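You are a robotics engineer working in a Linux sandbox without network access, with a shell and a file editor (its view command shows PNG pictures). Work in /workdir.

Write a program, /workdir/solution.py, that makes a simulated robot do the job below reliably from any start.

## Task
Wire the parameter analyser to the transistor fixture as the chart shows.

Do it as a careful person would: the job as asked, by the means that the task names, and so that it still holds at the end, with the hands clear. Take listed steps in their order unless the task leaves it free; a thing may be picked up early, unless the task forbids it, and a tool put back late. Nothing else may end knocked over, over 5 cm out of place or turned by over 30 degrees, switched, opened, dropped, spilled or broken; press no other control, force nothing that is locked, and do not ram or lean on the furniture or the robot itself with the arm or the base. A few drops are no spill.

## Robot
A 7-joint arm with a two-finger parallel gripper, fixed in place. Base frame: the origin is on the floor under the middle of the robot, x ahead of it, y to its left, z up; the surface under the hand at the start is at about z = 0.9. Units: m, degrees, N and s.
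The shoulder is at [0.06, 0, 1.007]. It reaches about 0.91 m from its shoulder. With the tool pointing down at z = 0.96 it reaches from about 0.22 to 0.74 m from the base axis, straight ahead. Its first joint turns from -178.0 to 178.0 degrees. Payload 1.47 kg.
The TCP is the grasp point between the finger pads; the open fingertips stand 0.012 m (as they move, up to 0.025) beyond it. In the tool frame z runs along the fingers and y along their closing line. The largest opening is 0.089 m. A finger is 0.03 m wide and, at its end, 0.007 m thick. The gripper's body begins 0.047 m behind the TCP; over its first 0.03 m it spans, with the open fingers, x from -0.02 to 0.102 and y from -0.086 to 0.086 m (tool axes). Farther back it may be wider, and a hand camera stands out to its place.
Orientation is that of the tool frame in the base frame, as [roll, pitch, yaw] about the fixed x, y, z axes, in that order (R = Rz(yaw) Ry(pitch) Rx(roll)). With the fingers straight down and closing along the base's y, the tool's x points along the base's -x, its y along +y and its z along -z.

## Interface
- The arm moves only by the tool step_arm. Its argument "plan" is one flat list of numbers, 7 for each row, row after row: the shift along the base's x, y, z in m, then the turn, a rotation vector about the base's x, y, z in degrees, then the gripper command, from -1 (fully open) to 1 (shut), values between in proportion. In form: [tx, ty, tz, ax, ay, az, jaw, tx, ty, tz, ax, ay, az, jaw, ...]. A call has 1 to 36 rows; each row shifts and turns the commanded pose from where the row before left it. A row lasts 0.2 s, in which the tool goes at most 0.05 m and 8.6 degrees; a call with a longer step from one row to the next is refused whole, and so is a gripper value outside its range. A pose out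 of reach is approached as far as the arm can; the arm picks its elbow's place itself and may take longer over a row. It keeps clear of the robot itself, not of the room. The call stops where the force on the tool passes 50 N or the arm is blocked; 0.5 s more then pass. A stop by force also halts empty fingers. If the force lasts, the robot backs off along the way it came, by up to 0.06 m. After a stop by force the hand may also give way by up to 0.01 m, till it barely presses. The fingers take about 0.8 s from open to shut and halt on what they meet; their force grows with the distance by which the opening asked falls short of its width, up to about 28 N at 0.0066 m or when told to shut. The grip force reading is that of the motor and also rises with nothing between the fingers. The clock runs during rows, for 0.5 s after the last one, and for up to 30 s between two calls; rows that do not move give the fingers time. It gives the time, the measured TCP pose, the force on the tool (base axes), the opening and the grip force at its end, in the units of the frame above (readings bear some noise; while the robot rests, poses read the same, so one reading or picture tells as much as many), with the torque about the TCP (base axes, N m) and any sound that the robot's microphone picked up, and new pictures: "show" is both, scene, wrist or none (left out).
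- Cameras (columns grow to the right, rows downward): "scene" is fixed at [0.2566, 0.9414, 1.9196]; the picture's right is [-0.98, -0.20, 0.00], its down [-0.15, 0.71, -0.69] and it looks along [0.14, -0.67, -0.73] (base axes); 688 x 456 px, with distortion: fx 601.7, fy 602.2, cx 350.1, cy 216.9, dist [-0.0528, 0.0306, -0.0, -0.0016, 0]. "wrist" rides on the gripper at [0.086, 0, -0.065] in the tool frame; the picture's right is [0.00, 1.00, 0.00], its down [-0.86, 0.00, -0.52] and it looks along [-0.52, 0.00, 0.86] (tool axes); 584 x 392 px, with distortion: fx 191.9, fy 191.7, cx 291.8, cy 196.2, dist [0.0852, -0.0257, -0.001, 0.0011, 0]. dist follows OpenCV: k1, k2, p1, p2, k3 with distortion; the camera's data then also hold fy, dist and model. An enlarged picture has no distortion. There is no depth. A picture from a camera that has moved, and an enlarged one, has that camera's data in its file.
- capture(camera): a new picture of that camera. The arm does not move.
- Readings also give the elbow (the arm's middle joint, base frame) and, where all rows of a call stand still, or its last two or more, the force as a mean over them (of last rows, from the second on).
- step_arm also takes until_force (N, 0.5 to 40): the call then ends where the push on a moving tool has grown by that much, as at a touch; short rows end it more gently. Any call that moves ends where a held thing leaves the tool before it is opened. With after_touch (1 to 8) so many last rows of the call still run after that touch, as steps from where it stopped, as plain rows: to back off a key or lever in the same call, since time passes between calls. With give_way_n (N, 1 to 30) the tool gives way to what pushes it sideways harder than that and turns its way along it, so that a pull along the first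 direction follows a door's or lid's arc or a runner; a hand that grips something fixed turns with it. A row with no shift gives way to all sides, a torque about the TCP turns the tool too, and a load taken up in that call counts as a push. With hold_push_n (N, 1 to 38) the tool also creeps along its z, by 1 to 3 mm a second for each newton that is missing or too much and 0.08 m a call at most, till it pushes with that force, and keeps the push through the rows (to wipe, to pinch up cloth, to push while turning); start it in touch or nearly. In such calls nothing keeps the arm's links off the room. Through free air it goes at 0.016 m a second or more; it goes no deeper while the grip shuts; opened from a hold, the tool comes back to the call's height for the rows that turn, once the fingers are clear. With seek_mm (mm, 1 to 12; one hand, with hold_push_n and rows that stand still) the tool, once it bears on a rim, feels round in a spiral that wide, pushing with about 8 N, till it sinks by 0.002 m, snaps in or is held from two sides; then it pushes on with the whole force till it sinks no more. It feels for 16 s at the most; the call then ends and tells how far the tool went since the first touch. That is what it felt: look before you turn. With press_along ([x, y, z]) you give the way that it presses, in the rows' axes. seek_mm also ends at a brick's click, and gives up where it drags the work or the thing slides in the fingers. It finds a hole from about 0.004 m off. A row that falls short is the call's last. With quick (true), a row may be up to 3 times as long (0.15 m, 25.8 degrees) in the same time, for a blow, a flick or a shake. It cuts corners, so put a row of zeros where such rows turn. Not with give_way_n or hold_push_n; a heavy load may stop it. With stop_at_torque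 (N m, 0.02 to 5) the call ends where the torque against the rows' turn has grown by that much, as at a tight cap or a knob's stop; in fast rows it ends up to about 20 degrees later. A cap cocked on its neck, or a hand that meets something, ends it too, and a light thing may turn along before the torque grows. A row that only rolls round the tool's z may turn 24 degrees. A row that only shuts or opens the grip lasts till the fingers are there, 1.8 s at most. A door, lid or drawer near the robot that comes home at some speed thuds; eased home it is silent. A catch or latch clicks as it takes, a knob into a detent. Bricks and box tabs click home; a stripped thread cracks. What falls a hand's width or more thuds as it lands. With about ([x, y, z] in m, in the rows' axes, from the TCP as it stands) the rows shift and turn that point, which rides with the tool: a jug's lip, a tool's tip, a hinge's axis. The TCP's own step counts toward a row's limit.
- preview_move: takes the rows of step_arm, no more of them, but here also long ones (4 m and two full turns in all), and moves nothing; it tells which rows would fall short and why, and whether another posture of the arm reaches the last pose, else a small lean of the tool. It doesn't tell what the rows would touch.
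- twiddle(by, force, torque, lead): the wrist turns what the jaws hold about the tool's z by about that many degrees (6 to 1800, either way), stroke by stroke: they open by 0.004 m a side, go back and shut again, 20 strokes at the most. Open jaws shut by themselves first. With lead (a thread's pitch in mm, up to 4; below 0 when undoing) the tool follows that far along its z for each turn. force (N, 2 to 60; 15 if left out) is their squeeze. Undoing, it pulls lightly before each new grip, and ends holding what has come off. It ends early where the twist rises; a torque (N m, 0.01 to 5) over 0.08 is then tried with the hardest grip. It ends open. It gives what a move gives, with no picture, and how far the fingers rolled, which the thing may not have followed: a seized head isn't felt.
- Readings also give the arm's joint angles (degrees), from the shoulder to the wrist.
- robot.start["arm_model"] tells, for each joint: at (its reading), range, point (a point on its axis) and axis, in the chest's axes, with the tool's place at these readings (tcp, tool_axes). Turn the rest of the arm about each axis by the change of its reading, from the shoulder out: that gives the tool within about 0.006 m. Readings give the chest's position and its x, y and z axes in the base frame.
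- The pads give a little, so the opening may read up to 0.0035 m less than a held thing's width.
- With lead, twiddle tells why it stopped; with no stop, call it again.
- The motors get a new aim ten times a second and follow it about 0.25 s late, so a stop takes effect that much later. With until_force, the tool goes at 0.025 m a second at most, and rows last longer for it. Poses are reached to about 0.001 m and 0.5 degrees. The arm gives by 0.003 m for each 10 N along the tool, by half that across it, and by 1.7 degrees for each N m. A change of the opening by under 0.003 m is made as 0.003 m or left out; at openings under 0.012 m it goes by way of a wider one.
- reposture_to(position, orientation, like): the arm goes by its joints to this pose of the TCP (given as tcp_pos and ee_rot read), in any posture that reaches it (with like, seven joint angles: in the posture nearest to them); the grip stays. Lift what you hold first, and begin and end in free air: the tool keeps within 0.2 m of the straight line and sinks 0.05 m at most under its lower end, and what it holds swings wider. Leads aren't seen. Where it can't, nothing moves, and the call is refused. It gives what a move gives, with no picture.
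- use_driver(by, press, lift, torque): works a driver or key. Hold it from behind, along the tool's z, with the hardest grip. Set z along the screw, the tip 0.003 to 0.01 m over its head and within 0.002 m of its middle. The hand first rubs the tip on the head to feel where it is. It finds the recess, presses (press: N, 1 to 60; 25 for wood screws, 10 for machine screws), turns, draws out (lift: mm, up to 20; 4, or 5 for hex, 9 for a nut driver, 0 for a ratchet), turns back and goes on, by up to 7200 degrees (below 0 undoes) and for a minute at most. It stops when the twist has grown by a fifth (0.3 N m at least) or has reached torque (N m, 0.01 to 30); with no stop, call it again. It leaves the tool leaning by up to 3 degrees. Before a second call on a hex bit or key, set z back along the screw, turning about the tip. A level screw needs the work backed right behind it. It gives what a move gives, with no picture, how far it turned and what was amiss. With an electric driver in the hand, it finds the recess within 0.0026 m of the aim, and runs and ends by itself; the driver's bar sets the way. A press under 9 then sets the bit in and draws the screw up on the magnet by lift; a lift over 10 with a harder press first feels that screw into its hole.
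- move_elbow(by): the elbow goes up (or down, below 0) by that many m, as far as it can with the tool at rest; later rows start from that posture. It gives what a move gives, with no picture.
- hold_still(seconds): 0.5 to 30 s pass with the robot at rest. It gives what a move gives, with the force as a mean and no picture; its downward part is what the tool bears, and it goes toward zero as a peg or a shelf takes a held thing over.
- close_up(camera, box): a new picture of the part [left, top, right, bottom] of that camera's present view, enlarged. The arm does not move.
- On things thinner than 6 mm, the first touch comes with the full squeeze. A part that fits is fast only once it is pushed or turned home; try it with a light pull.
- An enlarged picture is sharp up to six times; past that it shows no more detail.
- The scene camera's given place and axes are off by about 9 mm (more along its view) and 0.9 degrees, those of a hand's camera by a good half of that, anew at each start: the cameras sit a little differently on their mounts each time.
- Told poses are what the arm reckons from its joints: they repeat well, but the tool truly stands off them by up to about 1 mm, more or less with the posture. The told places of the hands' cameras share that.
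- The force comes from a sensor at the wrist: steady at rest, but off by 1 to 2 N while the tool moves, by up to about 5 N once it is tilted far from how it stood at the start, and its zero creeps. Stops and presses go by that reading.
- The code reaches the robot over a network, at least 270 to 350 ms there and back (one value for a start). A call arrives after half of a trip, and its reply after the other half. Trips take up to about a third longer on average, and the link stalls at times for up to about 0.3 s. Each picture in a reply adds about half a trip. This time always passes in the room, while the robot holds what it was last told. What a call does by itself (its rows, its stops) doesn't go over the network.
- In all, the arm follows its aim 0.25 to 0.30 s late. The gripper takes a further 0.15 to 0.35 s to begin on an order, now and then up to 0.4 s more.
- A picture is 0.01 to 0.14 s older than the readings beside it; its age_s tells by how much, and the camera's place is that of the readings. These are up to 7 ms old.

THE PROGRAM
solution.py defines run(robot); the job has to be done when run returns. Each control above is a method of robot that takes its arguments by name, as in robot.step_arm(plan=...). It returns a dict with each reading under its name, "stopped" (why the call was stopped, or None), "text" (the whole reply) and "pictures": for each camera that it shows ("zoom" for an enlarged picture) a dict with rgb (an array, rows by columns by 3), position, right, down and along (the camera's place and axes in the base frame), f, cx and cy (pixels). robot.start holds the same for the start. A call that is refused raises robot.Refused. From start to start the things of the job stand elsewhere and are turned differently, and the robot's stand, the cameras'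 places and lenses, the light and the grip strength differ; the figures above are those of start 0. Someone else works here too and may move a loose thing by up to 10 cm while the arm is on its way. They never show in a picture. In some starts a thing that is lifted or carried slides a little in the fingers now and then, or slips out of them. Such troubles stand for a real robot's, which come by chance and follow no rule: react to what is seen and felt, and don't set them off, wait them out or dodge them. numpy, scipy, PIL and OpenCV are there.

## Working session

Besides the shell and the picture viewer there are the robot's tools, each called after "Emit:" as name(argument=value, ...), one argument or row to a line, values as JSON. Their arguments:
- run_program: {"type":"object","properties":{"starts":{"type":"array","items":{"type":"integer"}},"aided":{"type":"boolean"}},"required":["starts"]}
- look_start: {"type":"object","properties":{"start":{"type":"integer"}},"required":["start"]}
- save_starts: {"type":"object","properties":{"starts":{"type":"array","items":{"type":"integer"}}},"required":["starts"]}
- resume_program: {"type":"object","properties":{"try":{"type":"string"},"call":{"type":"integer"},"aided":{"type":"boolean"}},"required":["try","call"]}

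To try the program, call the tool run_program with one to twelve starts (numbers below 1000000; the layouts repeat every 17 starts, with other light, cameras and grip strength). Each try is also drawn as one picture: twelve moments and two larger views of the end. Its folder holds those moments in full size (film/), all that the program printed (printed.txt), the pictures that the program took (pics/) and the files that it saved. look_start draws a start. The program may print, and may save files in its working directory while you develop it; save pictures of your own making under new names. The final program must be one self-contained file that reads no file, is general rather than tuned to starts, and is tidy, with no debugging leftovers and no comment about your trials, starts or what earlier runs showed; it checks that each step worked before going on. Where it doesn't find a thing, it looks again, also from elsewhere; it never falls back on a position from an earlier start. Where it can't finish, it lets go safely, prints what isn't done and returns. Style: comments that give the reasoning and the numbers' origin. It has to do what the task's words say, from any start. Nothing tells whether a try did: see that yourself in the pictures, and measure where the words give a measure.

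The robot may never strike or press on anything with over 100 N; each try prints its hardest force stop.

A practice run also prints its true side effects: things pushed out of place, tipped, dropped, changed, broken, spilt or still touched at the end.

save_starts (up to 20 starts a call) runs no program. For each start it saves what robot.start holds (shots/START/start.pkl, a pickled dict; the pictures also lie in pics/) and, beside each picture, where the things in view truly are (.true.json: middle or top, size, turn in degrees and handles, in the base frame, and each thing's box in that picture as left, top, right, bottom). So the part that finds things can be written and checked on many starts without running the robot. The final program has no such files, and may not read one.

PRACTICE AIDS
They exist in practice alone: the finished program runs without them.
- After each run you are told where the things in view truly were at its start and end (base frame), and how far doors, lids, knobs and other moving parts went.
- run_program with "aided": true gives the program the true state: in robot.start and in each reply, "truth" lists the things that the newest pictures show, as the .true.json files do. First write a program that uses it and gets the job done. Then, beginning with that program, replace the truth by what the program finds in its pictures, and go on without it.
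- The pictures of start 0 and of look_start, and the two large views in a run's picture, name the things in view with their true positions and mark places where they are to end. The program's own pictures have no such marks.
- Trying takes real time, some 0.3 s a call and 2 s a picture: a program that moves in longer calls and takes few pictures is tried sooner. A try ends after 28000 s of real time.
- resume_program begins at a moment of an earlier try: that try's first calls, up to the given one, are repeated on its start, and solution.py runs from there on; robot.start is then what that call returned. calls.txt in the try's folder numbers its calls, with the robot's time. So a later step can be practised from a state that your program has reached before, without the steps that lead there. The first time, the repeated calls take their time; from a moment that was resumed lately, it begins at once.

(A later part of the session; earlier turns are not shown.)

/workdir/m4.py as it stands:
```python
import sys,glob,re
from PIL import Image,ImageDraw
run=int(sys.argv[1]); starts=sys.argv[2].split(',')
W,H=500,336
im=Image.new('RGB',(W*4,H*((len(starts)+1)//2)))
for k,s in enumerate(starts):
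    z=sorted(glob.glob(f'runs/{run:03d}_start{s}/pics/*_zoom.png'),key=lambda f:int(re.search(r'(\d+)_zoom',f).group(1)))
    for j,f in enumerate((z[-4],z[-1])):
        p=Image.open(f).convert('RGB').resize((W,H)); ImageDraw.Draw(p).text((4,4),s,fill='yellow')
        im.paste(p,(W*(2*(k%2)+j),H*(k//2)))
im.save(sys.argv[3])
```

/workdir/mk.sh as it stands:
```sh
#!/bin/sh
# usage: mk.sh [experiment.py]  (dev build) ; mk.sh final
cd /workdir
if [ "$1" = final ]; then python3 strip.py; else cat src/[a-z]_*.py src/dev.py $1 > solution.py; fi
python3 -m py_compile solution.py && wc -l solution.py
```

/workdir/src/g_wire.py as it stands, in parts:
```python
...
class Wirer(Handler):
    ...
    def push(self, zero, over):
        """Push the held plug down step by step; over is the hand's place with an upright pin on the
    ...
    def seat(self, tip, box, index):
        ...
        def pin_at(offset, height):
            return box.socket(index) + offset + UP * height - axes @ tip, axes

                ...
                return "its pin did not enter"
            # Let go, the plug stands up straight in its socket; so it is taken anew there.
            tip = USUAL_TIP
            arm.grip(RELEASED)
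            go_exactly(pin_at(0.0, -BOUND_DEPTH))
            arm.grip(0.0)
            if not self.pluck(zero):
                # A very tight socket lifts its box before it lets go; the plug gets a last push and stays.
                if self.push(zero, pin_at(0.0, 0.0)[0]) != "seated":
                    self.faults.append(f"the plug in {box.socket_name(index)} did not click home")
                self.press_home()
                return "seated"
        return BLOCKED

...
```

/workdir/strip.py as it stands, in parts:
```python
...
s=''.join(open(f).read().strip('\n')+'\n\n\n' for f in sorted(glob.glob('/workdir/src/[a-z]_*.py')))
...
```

```bash
cd /workdir && python3 - <<'E'
p='src/g_wire.py'; s=open(p).read()
a='''                if self.push(zero, pin_at(0.0, 0.0)[0]) != "seated":
'''
b='''                result = self.push(zero, pin_at(0.0, 0.0)[0])
                if result in ("missed", "jammed"):
                    return "its pin did not enter"
                if result == "stuck":
'''
assert s.count(a)==1
open(p,'w').write(s.replace(a,b))
E
./mk.sh final && python3 unused.py | head -3; awk 'length>120' solution.py; grep -n "log(\|# dev\|open(" solution.py; cp solution.py bak/final_063.py; cp -r src bak/src_063; sed -n '/def seat/,/def way_in/p' solution.py | tail -78
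```

```text
2008 solution.py
unused run
undefined top self
undefined top across
            longer = (arm.look().tcp - pin_at(back * 0.018, 0.0)[0])[2]
            if not -0.005 < longer < 0.007:
                return "it sits badly in the fingers"
            tip = tip - UP @ axes * longer
            if sweep:
                # Going up first frees any cord that the plug has been holding down.
                way = [box.point(*point) - box.centre for point in sweep]
                lift(0.06)
                self.carry(pin_at(way[0], 0.06), pin_at(way[0], 0.012), step=0.01)
                self.carry(*[pin_at(offset, 0.002) for offset in way], step=0.005, until_force=3)
            over = pin_at(0.0, 0.0)[0]
            for probe in PROBES:
                lift(0.006)
                go_exactly(pin_at(probe * along, 0.006))
                result = self.push(zero, over)
                if result != "missed":
                    break
            if result == "seated":
                self.press_home()
                if not self.stands_proud(box, index, axes):
                    return result
            elif result == "missed" or arm.width < SQUARE_HOLD[0] or (result == "jammed" and not self.straighten(over)):
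                return "its pin did not enter"
            # Let go, the plug stands up straight in its socket; so it is taken anew there.
            tip = USUAL_TIP
            arm.grip(RELEASED)
            go_exactly(pin_at(0.0, -BOUND_DEPTH))
            arm.grip(0.0)
            if not self.pluck(zero):
                # A very tight socket lifts its box before it lets go; the plug gets a last push and stays.
                result = self.push(zero, pin_at(0.0, 0.0)[0])
                if result in ("missed", "jammed"):
                    return "its pin did not enter"
                if result == "stuck":
                    self.faults.append(f"the plug in {box.socket_name(index)} did not click home")
                self.press_home()
                return "seated"
        return BLOCKED

    def pluck(self, zero):
        """Pull the held plug out, so briskly that the light box can't follow; True if it came."""
        arm, pops = self.arm, self.arm.heard.count("pop")
        arm.shift(UP * 0.022)
        if (zero - arm.force)[2] > 6:
            # The box hangs on the plug. It is set down gently, and may still drop off on the way.
            arm.shift(-UP * 0.022, step=0.002)
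            if arm.heard.count("pop") == pops:
                return False
        arm.heard = ""
        return True

    def press_home(self):
        """A plug clicks about a millimetre short of its seat, and slides on at 10 N."""
        self.arm.shift(-UP * 0.014, step=0.002, until_force=13)

    def stands_proud(self, box, index, axes):
        """Let a plug go, and feel with the fingers' lowest corners whether its shoulders stand higher than
        is usual on this box. The hand's own depth doesn't tell, since a plug may slide in the grip."""
        arm, across = self.arm, axes[:, 1]
        place = box.socket(index) + UP * (BODY_FRONT - BODY_REAR) - axes @ (FINGER_CORNER * [-1, 1, 1])
        place += across * ((arm.tcp - place) @ across)
        arm.grip(RELEASED)
        arm.move((place + UP * 0.014, axes), step=0.01)
        # Fingers that brush the cord as they close go on to squeeze. So they shut, then open to pass the relief.
        arm.grip(0.0)
        arm.grip(0.009)
        if arm.width < 0.007:
            # They have closed on cords after all and would only feel the relief, so the click has to do.
            return False
        arm.move((place - UP * 0.005, axes), step=0.0015, until_force=4)
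        height = (arm.look().tcp - place)[2]
        usual = np.median(box.shoulders or height)
        # No plug sits lower than its body's length allows; such a touch has missed the shoulders.
        if height > 0:
            box.shoulders.append(height)
        return height > usual + MOST_PROUD

    def way_in(self, pose):
```

Emit:
run_program(
  starts=[216,217,218,219,220,221,222,223,224,225,226,227],
)

```text
start 216: the program ran to its end; ended at 1483 s after 813 calls; force stops 0; side effects: none; picture: runs/063_start216/film.png
truly, at the start (base frame, m): red lead middle [0.286, 0.089, 0.902]; red plug middle [0.302, 0.42, 0.906], turned 0.0 degrees; red plug middle [0.273, -0.242, 0.906], turned 178.0 degrees; orange lead middle [0.446, 0.013, 0.903]; orange plug middle [0.456, 0.338, 0.906], turned 11.0 degrees; orange plug middle [0.447, -0.313, 0.906], turned 177.0 degrees; blue lead middle [0.28, 0.07, 0.903]; blue plug middle [0.27, 0.398, 0.906], turned -11.0 degrees; blue plug middle [0.303, -0.26, 0.906], turned -177.0 degrees; green lead middle [0.379, 0.112, 0.902]; green plug middle [0.349, 0.44, 0.906], turned 12.0 degrees; green plug middle [0.397, -0.219, 0.906], turned -176.0 degrees; yellow lead middle [0.512, 0.101, 0.902]; yellow plug middle [0.505, 0.433, 0.906], turned 1.0 degrees; yellow plug middle [0.521, -0.231, 0.906], turned -179.0 degrees; black lead middle [0.369, -0.064, 0.902]
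truly, at the end (base frame, m): red lead middle [0.568, 0.106, 0.973]; red plug middle [0.625, 0.294, 0.983], turned 68.0 degrees; red plug middle [0.615, -0.098, 0.968], turned 112.0 degrees; orange lead middle [0.554, 0.145, 0.958]; orange plug middle [0.625, 0.256, 0.983], turned 68.0 degrees; orange plug middle [0.614, -0.022, 0.968], turned 122.0 degrees; blue lead middle [0.562, 0.04, 0.965]; blue plug middle [0.625, 0.218, 0.983], turned 65.0 degrees; blue plug middle [0.615, -0.136, 0.968], turned 112.0 degrees; green lead middle [0.551, 0.051, 0.958]; green plug middle [0.625, 0.18, 0.983], turned 60.0 degrees; green plug middle [0.615, -0.06, 0.968], turned 114.0 degrees; yellow lead middle [0.593, -0.035, 0.968]; yellow plug middle [0.625, 0.142, 0.983], turned 59.0 degrees; yellow plug middle [0.616, -0.212, 0.968], turned 116.0 degrees; black lead middle [0.566, -0.06, 0.96]
All seven leads are wired as the chart shows.

start 217: the program ran to its end; ended at 1463 s after 803 calls; force stops 0; side effects: none; picture: runs/063_start217/film.png
truly, at the start (base frame, m): red lead middle [0.343, -0.062, 0.902]; red plug middle [0.332, 0.27, 0.906], turned 2.0 degrees; red plug middle [0.354, -0.394, 0.906], turned -178.0 degrees; orange lead middle [0.405, 0.095, 0.902]; orange plug middle [0.364, 0.424, 0.906], turned 7.0 degrees; orange plug middle [0.449, -0.233, 0.906], turned -178.0 degrees; blue lead middle [0.296, -0.004, 0.902]; blue plug middle [0.274, 0.327, 0.906], turned 4.0 degrees; blue plug middle [0.315, -0.335, 0.906], turned -176.0 degrees; green lead middle [0.441, 0.016, 0.904]; green plug middle [0.464, 0.338, 0.906], turned -4.0 degrees; green plug middle [0.418, -0.303, 0.906], turned -172.0 degrees; yellow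 lead middle [0.542, -0.031, 0.902]; yellow plug middle [0.537, 0.301, 0.906], turned 1.0 degrees; yellow plug middle [0.551, -0.363, 0.906], turned -179.0 degrees; black lead middle [0.457, -0.029, 0.903]
truly, at the end (base frame, m): red lead middle [0.574, 0.088, 0.97]; red plug middle [0.625, 0.294, 0.983], turned 69.0 degrees; red plug middle [0.625, -0.122, 0.968], turned 111.0 degrees; orange lead middle [0.55, 0.104, 0.958]; orange plug middle [0.625, 0.256, 0.983], turned 67.0 degrees; orange plug middle [0.625, -0.046, 0.968], turned 114.0 degrees; blue lead middle [0.582, 0.047, 0.976]; blue plug middle [0.625, 0.218, 0.983], turned 70.0 degrees; blue plug middle [0.625, -0.16, 0.968], turned 110.0 degrees; green lead middle [0.556, 0.027, 0.957]; green plug middle [0.625, 0.18, 0.983], turned 153.0 degrees; green plug middle [0.625, -0.084, 0.968], turned 116.0 degrees; yellow lead middle [0.588, -0.059, 0.96]; yellow plug middle [0.625, 0.142, 0.983], turned 71.0 degrees; yellow plug middle [0.625, -0.236, 0.968], turned 114.0 degrees; black lead middle [0.571, -0.078, 0.962]
All seven leads are wired as the chart shows.

start 218: the program ran to its end; ended at 2048 s after 1151 calls; force stops 0; side effects: none; picture: runs/063_start218/film.png
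truly, at the start (base frame, m): red lead middle [0.38, 0.039, 0.902]; red plug middle [0.384, 0.371, 0.906], turned -1.0 degrees; red plug middle [0.376, -0.293, 0.906], turned 179.0 degrees; orange lead middle [0.501, -0.05, 0.902]; orange plug middle [0.517, 0.281, 0.906], turned -4.0 degrees; orange plug middle [0.483, -0.382, 0.906], turned 177.0 degrees; blue lead middle [0.347, -0.003, 0.902]; blue plug middle [0.346, 0.329, 0.906], turned 0.0 degrees; blue plug middle [0.344, -0.335, 0.906], turned 180.0 degrees; green lead middle [0.487, 0.116, 0.902]; green plug middle [0.521, 0.447, 0.906], turned -4.0 degrees; green plug middle [0.453, -0.214, 0.906], turned 174.0 degrees; yellow lead middle [0.65, -0.013, 0.902]; yellow plug middle [0.596, 0.314, 0.906], turned 10.0 degrees; black lead middle [0.464, 0.044, 0.902]; black plug middle [0.505, 0.373, 0.906], turned -6.0 degrees
truly, at the end (base frame, m): red lead middle [0.636, 0.102, 0.98]; red plug middle [0.677, 0.287, 0.983], turned 75.0 degrees; red plug middle [0.671, -0.105, 0.968], turned 121.0 degrees; orange lead middle [0.625, 0.092, 0.959]; orange plug middle [0.68, 0.249, 0.983], turned -19.0 degrees; orange plug middle [0.656, -0.03, 0.968], turned 122.0 degrees; blue lead middle [0.663, 0.046, 0.974]; blue plug middle [0.683, 0.212, 0.983], turned 64.0 degrees; blue plug middle [0.679, -0.142, 0.968], turned 119.0 degrees; green lead middle [0.612, 0.037, 0.957]; green plug middle [0.686, 0.174, 0.983], turned 69.0 degrees; green plug middle [0.664, -0.067, 0.968], turned 124.0 degrees; yellow lead middle [0.635, -0.033, 0.962]; yellow plug middle [0.69, 0.136, 0.983], turned 61.0 degrees; yellow plug middle [0.695, -0.216, 0.968], turned 126.0 degrees; black lead middle [0.643, -0.07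, 0.974]
All seven leads are wired as the chart shows.

start 219: the program ran to its end; ended at 1559 s after 832 calls; force stops 0; side effects: none; picture: runs/063_start219/film.png
truly, at the start (base frame, m): red lead middle [0.379, -0.091, 0.902]; red plug middle [0.384, 0.241, 0.906], turned -1.0 degrees; red plug middle [0.374, -0.423, 0.906], turned 179.0 degrees; orange lead middle [0.501, -0.151, 0.902]; orange plug middle [0.517, 0.181, 0.906], turned -4.0 degrees; orange plug middle [0.472, -0.48, 0.906], turned 174.0 degrees; blue lead middle [0.442, -0.002, 0.902]; blue plug middle [0.415, 0.327, 0.906], turned 8.0 degrees; blue plug middle [0.399, -0.325, 0.907], turned 157.0 degrees; green lead middle [0.497, -0.072, 0.903]; green plug middle [0.491, 0.26, 0.906], turned 0.0 degrees; green plug middle [0.5, -0.402, 0.906], turned 168.0 degrees; yellow lead middle [0.587, -0.105, 0.902]; yellow plug middle [0.593, 0.227, 0.906], turned -1.0 degrees; yellow plug middle [0.584, -0.437, 0.906], turned 179.0 degrees; black lead middle [0.411, -0.123, 0.902]
truly, at the end (base frame, m): red lead middle [0.619, 0.001, 0.974]; red plug middle [0.675, 0.194, 0.983], turned 71.0 degrees; red plug middle [0.666, -0.209, 0.968], turned 108.0 degrees; orange lead middle [0.628, -0.014, 0.965]; orange plug middle [0.675, 0.156, 0.983], turned -23.0 degrees; orange plug middle [0.669, -0.133, 0.968], turned 108.0 degrees; blue lead middle [0.617, -0.065, 0.967]; blue plug middle [0.675, 0.118, 0.983], turned 66.0 degrees; blue plug middle [0.665, -0.247, 0.968], turned 110.0 degrees; green lead middle [0.605, -0.051, 0.959]; green plug middle [0.675, 0.08, 0.983], turned 65.0 degrees; green plug middle [0.668, -0.171, 0.968], turned 112.0 degrees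; yellow lead middle [0.641, -0.144, 0.966]; yellow plug middle [0.675, 0.042, 0.983], turned 64.0 degrees; yellow plug middle [0.661, -0.323, 0.968], turned 112.0 degrees; black lead middle [0.613, -0.178, 0.966]
All seven leads are wired as the chart shows.

start 220: the program ran to its end; ended at 1647 s after 936 calls; force stops 0; side effects: none; picture: runs/063_start220/film.png
truly, at the start (base frame, m): red lead middle [0.388, 0.074, 0.902]; red plug middle [0.389, 0.406, 0.906], turned 0.0 degrees; red plug middle [0.388, -0.258, 0.906], turned 180.0 degrees; orange lead middle [0.535, 0.1, 0.902]; orange plug middle [0.582, 0.429, 0.906], turned -8.0 degrees; orange plug middle [0.486, -0.228, 0.906], turned 173.0 degrees; blue lead middle [0.358, -0.051, 0.902]; blue plug middle [0.337, 0.28, 0.906], turned 3.0 degrees; blue plug middle [0.377, -0.383, 0.906], turned -177.0 degrees; green lead middle [0.489, 0.02, 0.902]; green plug middle [0.505, 0.352, 0.906], turned -3.0 degrees; green plug middle [0.475, -0.312, 0.906], turned 179.0 degrees; yellow lead middle [0.584, -0.002, 0.902]; yellow plug middle [0.585, 0.329, 0.906], turned -1.0 degrees; yellow plug middle [0.585, -0.333, 0.906], turned -180.0 degrees; black lead middle [0.439, 0.023, 0.902]
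truly, at the end (base frame, m): red lead middle [0.628, 0.099, 0.98]; red plug middle [0.675, 0.294, 0.983], turned 70.0 degrees; red plug middle [0.683, -0.106, 0.968], turned 109.0 degrees; orange lead middle [0.612, 0.13, 0.968]; orange plug middle [0.675, 0.256, 0.983], turned 67.0 degrees; orange plug middle [0.685, -0.03, 0.968], turned 117.0 degrees; blue lead middle [0.632, 0.056, 0.965]; blue plug middle [0.675, 0.218, 0.983], turned 62.0 degrees; blue plug middle [0.682, -0.144, 0.968], turned 116.0 degrees; green lead middle [0.601, 0.034, 0.969]; green plug middle [0.675, 0.18, 0.983], turned 157.0 degrees; green plug middle [0.684, -0.068, 0.968], turned 115.0 degrees; yellow lead middle [0.636, -0.043, 0.973]; yellow plug middle [0.675, 0.142, 0.983], turned 64.0 degrees; yellow plug middle [0.681, -0.22, 0.968], turned 115.0 degrees; black lead middle [0.62, -0.081, 0.969]
All seven leads are wired as the chart shows.

start 221: the program ran to its end; ended at 5763 s after 2949 calls; force stops 2, the hardest at 75 N; side effects: none; picture: runs/063_start221/film.png
truly, at the start (base frame, m): red lead middle [0.335, -0.083, 0.902]; red plug middle [0.328, 0.249, 0.906], turned 1.0 degrees; red plug middle [0.341, -0.415, 0.906], turned -179.0 degrees; orange lead middle [0.477, -0.117, 0.902]; orange plug middle [0.453, 0.214, 0.906], turned 4.0 degrees; orange plug middle [0.498, -0.448, 0.906], turned -176.0 degrees; blue lead middle [0.288, -0.068, 0.902]; blue plug middle [0.29, 0.265, 0.906], turned -1.0 degrees; blue plug middle [0.283, -0.399, 0.906], turned 179.0 degrees; green lead middle [0.396, 0.073, 0.903]; green plug middle [0.355, 0.392, 0.906], turned -11.0 degrees; green plug middle [0.422, -0.252, 0.906], turned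 -174.0 degrees; yellow lead middle [0.56, 0.053, 0.903]; yellow plug middle [0.582, 0.384, 0.906], turned -3.0 degrees; yellow plug middle [0.546, -0.276, 0.906], turned -178.0 degrees; black lead middle [0.384, -0.002, 0.902]
truly, at the end (base frame, m): red lead middle [0.601, 0.101, 0.993]; red plug middle [0.65, 0.162, 0.977], turned -135.0 degrees; red plug middle [0.653, 0.251, 0.983], turned 153.0 degrees; orange lead middle [0.602, 0.029, 0.976]; orange plug middle [0.648, 0.213, 0.983], turned -31.0 degrees; orange plug middle [0.628, -0.098, 0.968], turned 115.0 degrees; blue lead middle [0.612, -0.001, 0.97]; blue plug middle [0.644, 0.175, 0.983], turned 47.0 degrees; blue plug middle [0.64, -0.211, 0.968], turned 119.0 degrees; green lead middle [0.553, -0.009, 0.959]; green plug middle [0.64, 0.137, 0.983], turned 39.0 degrees; green plug middle [0.632, -0.135, 0.968], turned 128.0 degrees; yellow lead middle [0.587, -0.084, 0.965]; yellow plug middle [0.636, 0.1, 0.983], turned 8.0 degrees; yellow plug middle [0.648, -0.286, 0.968], turned 130.0 degrees; black lead middle [0.571, -0.123, 0.966]
Not done: the red lead is not in the fixture's socket 3 from the left

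start 222: the program ran to its end; ended at 1581 s after 910 calls; force stops 0; side effects: none; picture: runs/063_start222/film.png
truly, at the start (base frame, m): red lead middle [0.335, -0.087, 0.902]; red plug middle [0.334, 0.245, 0.906], turned 0.0 degrees; red plug middle [0.335, -0.419, 0.906], turned -180.0 degrees; orange lead middle [0.545, 0.034, 0.902]; orange plug middle [0.537, 0.366, 0.906], turned 1.0 degrees; orange plug middle [0.55, -0.298, 0.906], turned -179.0 degrees; blue lead middle [0.289, 0.002, 0.902]; blue plug middle [0.299, 0.334, 0.906], turned -2.0 degrees; blue plug middle [0.275, -0.33, 0.906], turned 178.0 degrees; green lead middle [0.382, 0.055, 0.903]; green plug middle [0.396, 0.386, 0.906], turned -4.0 degrees; green plug middle [0.358, -0.274, 0.906], turned 174.0 degrees; yellow lead middle [0.523, -0.065, 0.902]; yellow plug middle [0.524, 0.267, 0.906], turned 0.0 degrees; yellow plug middle [0.524, -0.397, 0.906], turned -180.0 degrees; black lead middle [0.402, -0.087, 0.902]
truly, at the end (base frame, m): red lead middle [0.572, 0.041, 0.97]; red plug middle [0.625, 0.244, 0.983], turned 68.0 degrees; red plug middle [0.625, -0.172, 0.968], turned 112.0 degrees; orange lead middle [0.578, 0.059, 0.962]; orange plug middle [0.625, 0.206, 0.983], turned 65.0 degrees; orange plug middle [0.625, -0.096, 0.968], turned 110.0 degrees; blue lead middle [0.576, -0.028, 0.978]; blue plug middle [0.625, 0.168, 0.985], turned 72.0 degrees; blue plug middle [0.625, -0.21, 0.968], turned 111.0 degrees; green lead middle [0.552, -0.015, 0.958]; green plug middle [0.625, 0.13, 0.983], turned 63.0 degrees; green plug middle [0.625, -0.134, 0.968], turned 115.0 degrees; yellow lead middle [0.574, -0.079, 0.958]; yellow plug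 middle [0.625, 0.092, 0.983], turned 65.0 degrees; yellow plug middle [0.625, -0.286, 0.968], turned 114.0 degrees; black lead middle [0.571, -0.139, 0.967]
All seven leads are wired as the chart shows.

start 223: the program ran to its end; ended at 1591 s after 845 calls; force stops 0; side effects: none; picture: runs/063_start223/film.png
truly, at the start (base frame, m): red lead middle [0.384, 0.093, 0.902]; red plug middle [0.388, 0.425, 0.906], turned -1.0 degrees; red plug middle [0.381, -0.239, 0.906], turned 179.0 degrees; orange lead middle [0.502, 0.058, 0.902]; orange plug middle [0.496, 0.39, 0.906], turned 1.0 degrees; orange plug middle [0.506, -0.274, 0.906], turned -179.0 degrees; blue lead middle [0.338, -0.003, 0.902]; blue plug middle [0.336, 0.329, 0.906], turned 0.0 degrees; blue plug middle [0.337, -0.335, 0.906], turned -180.0 degrees; green lead middle [0.428, 0.169, 0.903]; green plug middle [0.39, 0.499, 0.906], turned 7.0 degrees; green plug middle [0.487, -0.157, 0.907], turned -163.0 degrees; yellow lead middle [0.595, 0.023, 0.903]; yellow plug middle [0.581, 0.354, 0.906], turned 3.0 degrees; yellow plug middle [0.602, -0.309, 0.906], turned -179.0 degrees; black lead middle [0.448, 0.053, 0.902]
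truly, at the end (base frame, m): red lead middle [0.627, 0.146, 0.973]; red plug middle [0.675, 0.344, 0.983], turned 70.0 degrees; red plug middle [0.67, -0.062, 0.968], turned 109.0 degrees; orange lead middle [0.607, 0.178, 0.959]; orange plug middle [0.675, 0.306, 0.983], turned 64.0 degrees; orange plug middle [0.673, 0.014, 0.968], turned 119.0 degrees; blue lead middle [0.62, 0.084, 0.971]; blue plug middle [0.675, 0.268, 0.983], turned 70.0 degrees; blue plug middle [0.668, -0.1, 0.968], turned 107.0 degrees; green lead middle [0.603, 0.099, 0.959]; green plug middle [0.675, 0.23, 0.983], turned 64.0 degrees; green plug middle [0.671, -0.024, 0.968], turned 110.0 degrees; yellow lead middle [0.64, 0.001, 0.965]; yellow plug middle [0.675, 0.192, 0.983], turned 72.0 degrees; yellow plug middle [0.664, -0.176, 0.968], turned 114.0 degrees; black lead middle [0.619, -0.03, 0.968]
All seven leads are wired as the chart shows.

start 224: the program ran to its end; ended at 1606 s after 827 calls; force stops 0; side effects: none; picture: runs/063_start224/film.png
truly, at the start (base frame, m): red lead middle [0.386, -0.027, 0.902]; red plug middle [0.376, 0.305, 0.906], turned 2.0 degrees; red plug middle [0.396, -0.359, 0.906], turned -178.0 degrees; orange lead middle [0.571, 0.04, 0.902]; orange plug middle [0.624, 0.366, 0.906], turned -8.0 degrees; orange plug middle [0.507, -0.284, 0.906], turned 170.0 degrees; blue lead middle [0.344, -0.002, 0.902]; blue plug middle [0.345, 0.33, 0.906], turned 0.0 degrees; blue plug middle [0.339, -0.334, 0.906], turned 180.0 degrees; green lead middle [0.46, -0.006, 0.903]; green plug middle [0.46, 0.324, 0.906], turned 0.0 degrees; green plug middle [0.457, -0.332, 0.906], turned -168.0 degrees; yellow lead middle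 [0.586, -0.061, 0.903]; yellow plug middle [0.587, 0.27, 0.907], turned 4.0 degrees; yellow plug middle [0.581, -0.393, 0.906], turned 179.0 degrees; black lead middle [0.454, -0.121, 0.902]
truly, at the end (base frame, m): red lead middle [0.622, 0.043, 0.967]; red plug middle [0.675, 0.244, 0.983], turned 68.0 degrees; red plug middle [0.67, -0.169, 0.968], turned 111.0 degrees; orange lead middle [0.635, 0.037, 0.961]; orange plug middle [0.675, 0.206, 0.983], turned -25.0 degrees; orange plug middle [0.671, -0.093, 0.968], turned 100.0 degrees; blue lead middle [0.621, -0.026, 0.969]; blue plug middle [0.675, 0.168, 0.983], turned 70.0 degrees; blue plug middle [0.67, -0.207, 0.968], turned 110.0 degrees; green lead middle [0.611, 0.023, 0.961]; green plug middle [0.675, 0.13, 0.983], turned 66.0 degrees; green plug middle [0.671, -0.131, 0.968], turned 115.0 degrees; yellow lead middle [0.644, -0.1, 0.965]; yellow plug middle [0.675, 0.092, 0.983], turned 67.0 degrees; yellow plug middle [0.669, -0.283, 0.968], turned 115.0 degrees; black lead middle [0.629, -0.146, 0.972]
All seven leads are wired as the chart shows.

start 225: the program ran to its end; ended at 1629 s after 873 calls; force stops 0; side effects: none; picture: runs/063_start225/film.png
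truly, at the start (base frame, m): red lead middle [0.411, 0.132, 0.902]; red plug middle [0.429, 0.464, 0.906], turned -1.0 degrees; red plug middle [0.391, -0.199, 0.906], turned 178.0 degrees; orange lead middle [0.546, 0.149, 0.903]; orange plug middle [0.573, 0.478, 0.906], turned -6.0 degrees; orange plug middle [0.503, -0.178, 0.906], turned 173.0 degrees; blue lead middle [0.344, 0.029, 0.902]; blue plug middle [0.322, 0.357, 0.906], turned 5.0 degrees; blue plug middle [0.372, -0.294, 0.906], turned 170.0 degrees; green lead middle [0.528, -0.016, 0.902]; green plug middle [0.522, 0.315, 0.906], turned 1.0 degrees; green plug middle [0.534, -0.348, 0.906], turned -179.0 degrees; yellow lead middle [0.598, 0.155, 0.902]; yellow plug middle [0.632, 0.485, 0.906], turned -5.0 degrees; yellow plug middle [0.57, -0.175, 0.906], turned 174.0 degrees; black lead middle [0.374, 0.042, 0.903]
truly, at the end (base frame, m): red lead middle [0.631, 0.139, 0.972]; red plug middle [0.693, 0.349, 0.983], turned 65.0 degrees; red plug middle [0.67, -0.08, 0.968], turned 114.0 degrees; orange lead middle [0.619, 0.181, 0.96]; orange plug middle [0.69, 0.311, 0.983], turned 61.0 degrees; orange plug middle [0.668, -0.004, 0.971], turned 108.0 degrees; blue lead middle [0.635, 0.093, 0.98]; blue plug middle [0.688, 0.273, 0.983], turned 66.0 degrees; blue plug middle [0.671, -0.118, 0.968], turned 110.0 degrees; green lead middle [0.605, 0.074, 0.965]; green plug middle [0.685, 0.235, 0.983], turned 155.0 degrees; green plug middle [0.669, -0.042, 0.968], turned 119.0 degrees; yellow lead middle [0.688, 0.022, 1.0]; yellow plug middle [0.682, 0.197, 0.983], turned 68.0 degrees; yellow plug middle [0.673, -0.194, 0.968], turned 106.0 degrees; black lead middle [0.62, -0.034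, 0.967]
All seven leads are wired as the chart shows.

start 226: the program ran to its end; ended at 1562 s after 864 calls; force stops 0; side effects: none; picture: runs/063_start226/film.png
truly, at the start (base frame, m): red lead middle [0.329, 0.01, 0.903]; red plug middle [0.327, 0.339, 0.906], turned 3.0 degrees; red plug middle [0.323, -0.317, 0.906], turned 179.0 degrees; orange lead middle [0.384, 0.127, 0.903]; orange plug middle [0.318, 0.452, 0.906], turned 11.0 degrees; orange plug middle [0.445, -0.198, 0.906], turned -168.0 degrees; blue lead middle [0.335, 0.111, 0.903]; blue plug middle [0.386, 0.438, 0.906], turned -8.0 degrees; blue plug middle [0.292, -0.218, 0.906], turned 172.0 degrees; green lead middle [0.423, -0.053, 0.902]; green plug middle [0.424, 0.279, 0.906], turned -1.0 degrees; green plug middle [0.422, -0.385, 0.906], turned 180.0 degrees; yellow lead middle [0.522, -0.043, 0.904]; yellow plug middle [0.525, 0.287, 0.906], turned -11.0 degrees; yellow plug middle [0.535, -0.375, 0.906], turned -179.0 degrees; black lead middle [0.384, 0.103, 0.903]
truly, at the end (base frame, m): red lead middle [0.574, 0.094, 0.961]; red plug middle [0.625, 0.294, 0.983], turned 67.0 degrees; red plug middle [0.623, -0.128, 0.968], turned 118.0 degrees; orange lead middle [0.557, 0.093, 0.964]; orange plug middle [0.625, 0.256, 0.984], turned 70.0 degrees; orange plug middle [0.619, -0.052, 0.968], turned 115.0 degrees; blue lead middle [0.559, 0.034, 0.954]; blue plug middle [0.625, 0.218, 0.983], turned 65.0 degrees; blue plug middle [0.625, -0.165, 0.968], turned 119.0 degrees; green lead middle [0.56, 0.042, 0.979]; green plug middle [0.625, 0.18, 0.983], turned 160.0 degrees; green plug middle [0.621, -0.09, 0.969], turned 115.0 degrees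; yellow lead middle [0.586, -0.059, 0.968]; yellow plug middle [0.625, 0.142, 0.983], turned 67.0 degrees; yellow plug middle [0.63, -0.241, 0.968], turned 116.0 degrees; black lead middle [0.585, -0.081, 0.975]
All seven leads are wired as the chart shows.

start 227: the program ran to its end; ended at 1505 s after 807 calls; force stops 0; side effects: none; picture: runs/063_start227/film.png
truly, at the start (base frame, m): red lead middle [0.23, 0.327, 0.902]; red plug middle [-0.004, 0.563, 0.906], turned 45.0 degrees; red plug middle [0.463, 0.092, 0.906], turned -135.0 degrees; orange lead middle [0.393, 0.333, 0.902]; orange plug middle [0.158, 0.568, 0.906], turned 52.0 degrees; orange plug middle [0.625, 0.096, 0.906], turned -134.0 degrees; blue lead middle [0.236, 0.242, 0.902]; blue plug middle [0.01, 0.485, 0.906], turned 43.0 degrees; blue plug middle [0.46, -0.003, 0.906], turned -137.0 degrees; green lead middle [0.313, 0.37, 0.903]; green plug middle [0.08, 0.606, 0.907], turned 47.0 degrees; green plug middle [0.539, 0.127, 0.906], turned -137.0 degrees; yellow lead middle [0.4, 0.417, 0.902]; yellow plug middle [0.168, 0.655, 0.906], turned 44.0 degrees; yellow plug middle [0.634, 0.181, 0.906], turned -136.0 degrees; black lead middle [0.244, 0.414, 0.902]
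truly, at the end (base frame, m): red lead middle [0.383, 0.501, 0.969]; red plug middle [0.269, 0.685, 0.983], turned 113.0 degrees; red plug middle [0.56, 0.375, 0.968], turned 155.0 degrees; orange lead middle [0.394, 0.511, 0.959]; orange plug middle [0.296, 0.658, 0.983], turned 21.0 degrees; orange plug middle [0.507, 0.429, 0.968], turned 157.0 degrees; blue lead middle [0.413, 0.478, 0.976]; blue plug middle [0.323, 0.632, 0.983], turned 115.0 degrees; blue plug middle [0.586, 0.348, 0.968], turned 155.0 degrees; green lead middle [0.384, 0.476, 0.958]; green plug middle [0.35, 0.605, 0.983], turned 110.0 degrees; green plug middle [0.533, 0.402, 0.968], turned 160.0 degrees; yellow lead middle [0.488, 0.416, 0.965]; yellow plug middle [0.377, 0.578, 0.983], turned 116.0 degrees; yellow plug middle [0.64, 0.293, 0.968], turned 160.0 degrees; black lead middle [0.501, 0.378, 0.966]
All seven leads are wired as the chart shows.
```

```bash
cd /workdir; python3 m4.py 63 221,222,225,226 v/a.png; head -c 600 runs/063_start221/calls.txt; echo; grep -n -i "force" runs/063_start221/calls.txt | grep -v until_force | head -5 | cut -c1-300; ls runs/063_start221; ls runs/063_start221/pics | wc -l
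```

```text
1 1.9 s step_arm
2 5.6 s reposture_to
3 5.9 s capture
4 8.8 s step_arm
5 9.1 s close_up
6 12.3 s step_arm
7 12.7 s close_up
8 16.6 s step_arm
9 16.9 s close_up
10 20.4 s reposture_to
11 23.0 s step_arm
12 23.3 s close_up
13 26.6 s step_arm
14 26.9 s close_up
15 30.9 s step_arm
16 31.2 s close_up
17 34.6 s reposture_to
18 36.3 s step_arm
19 36.6 s capture
20 37.4 s close_up
21 40.2 s reposture_to
22 41.2 s step_arm
23 41.6 s capture
24 42.2 s close_up
25 42.7 s close_up
26 50.0 s step_arm
27 50.3 s close_up
28 50.8 s close_up
29 51.2 s close_up
30 51.7 s close_up
31 52.2 s close_up
32 52.7 s cl
calls.txt
film
film.png
pics
printed.txt
solution.py
1356
```

View /workdir/v/a.png

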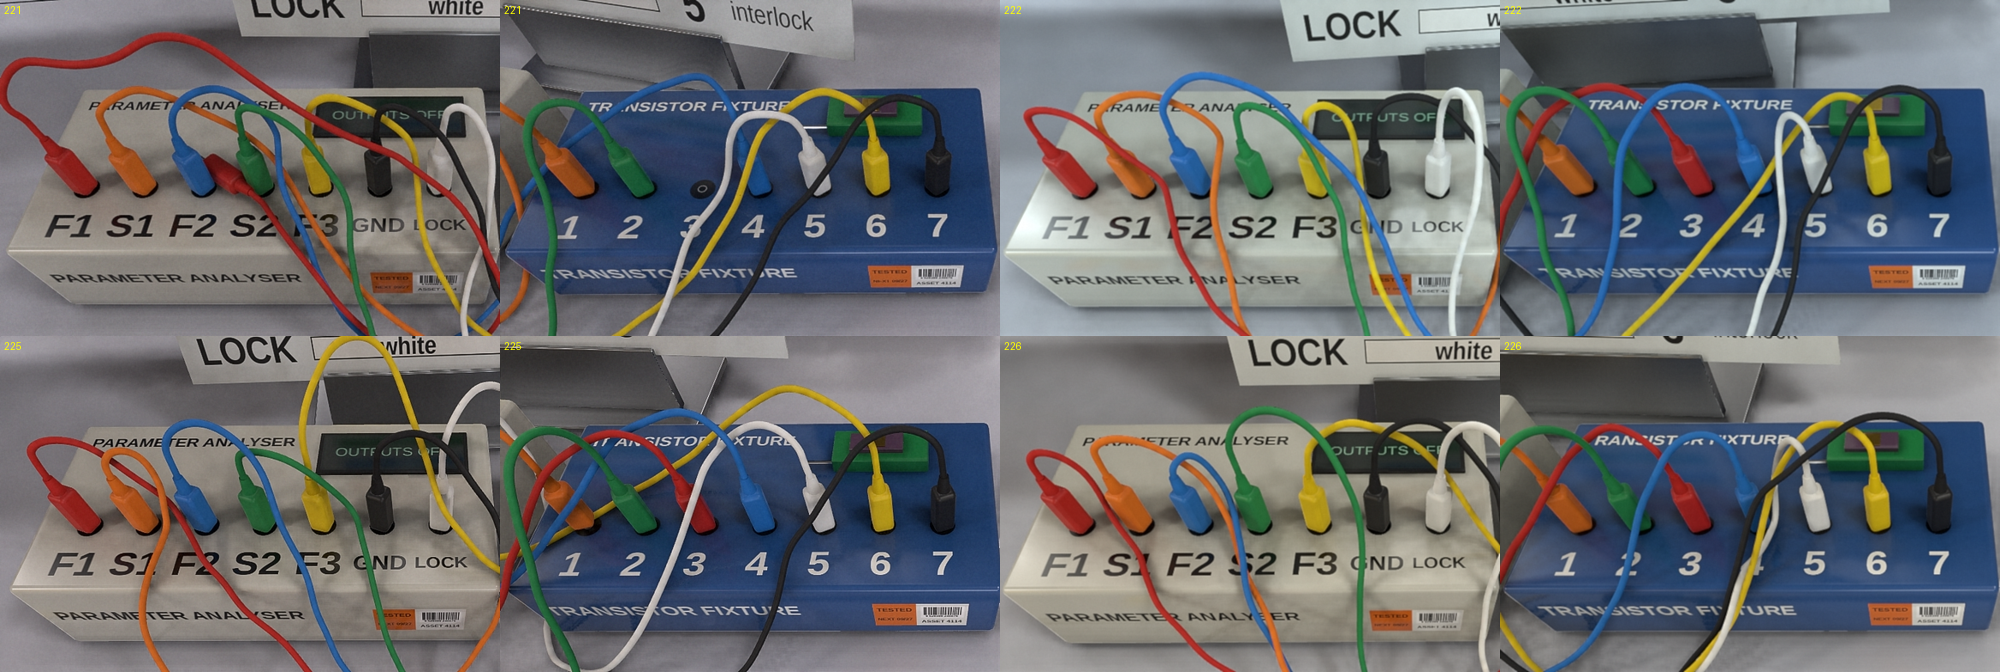

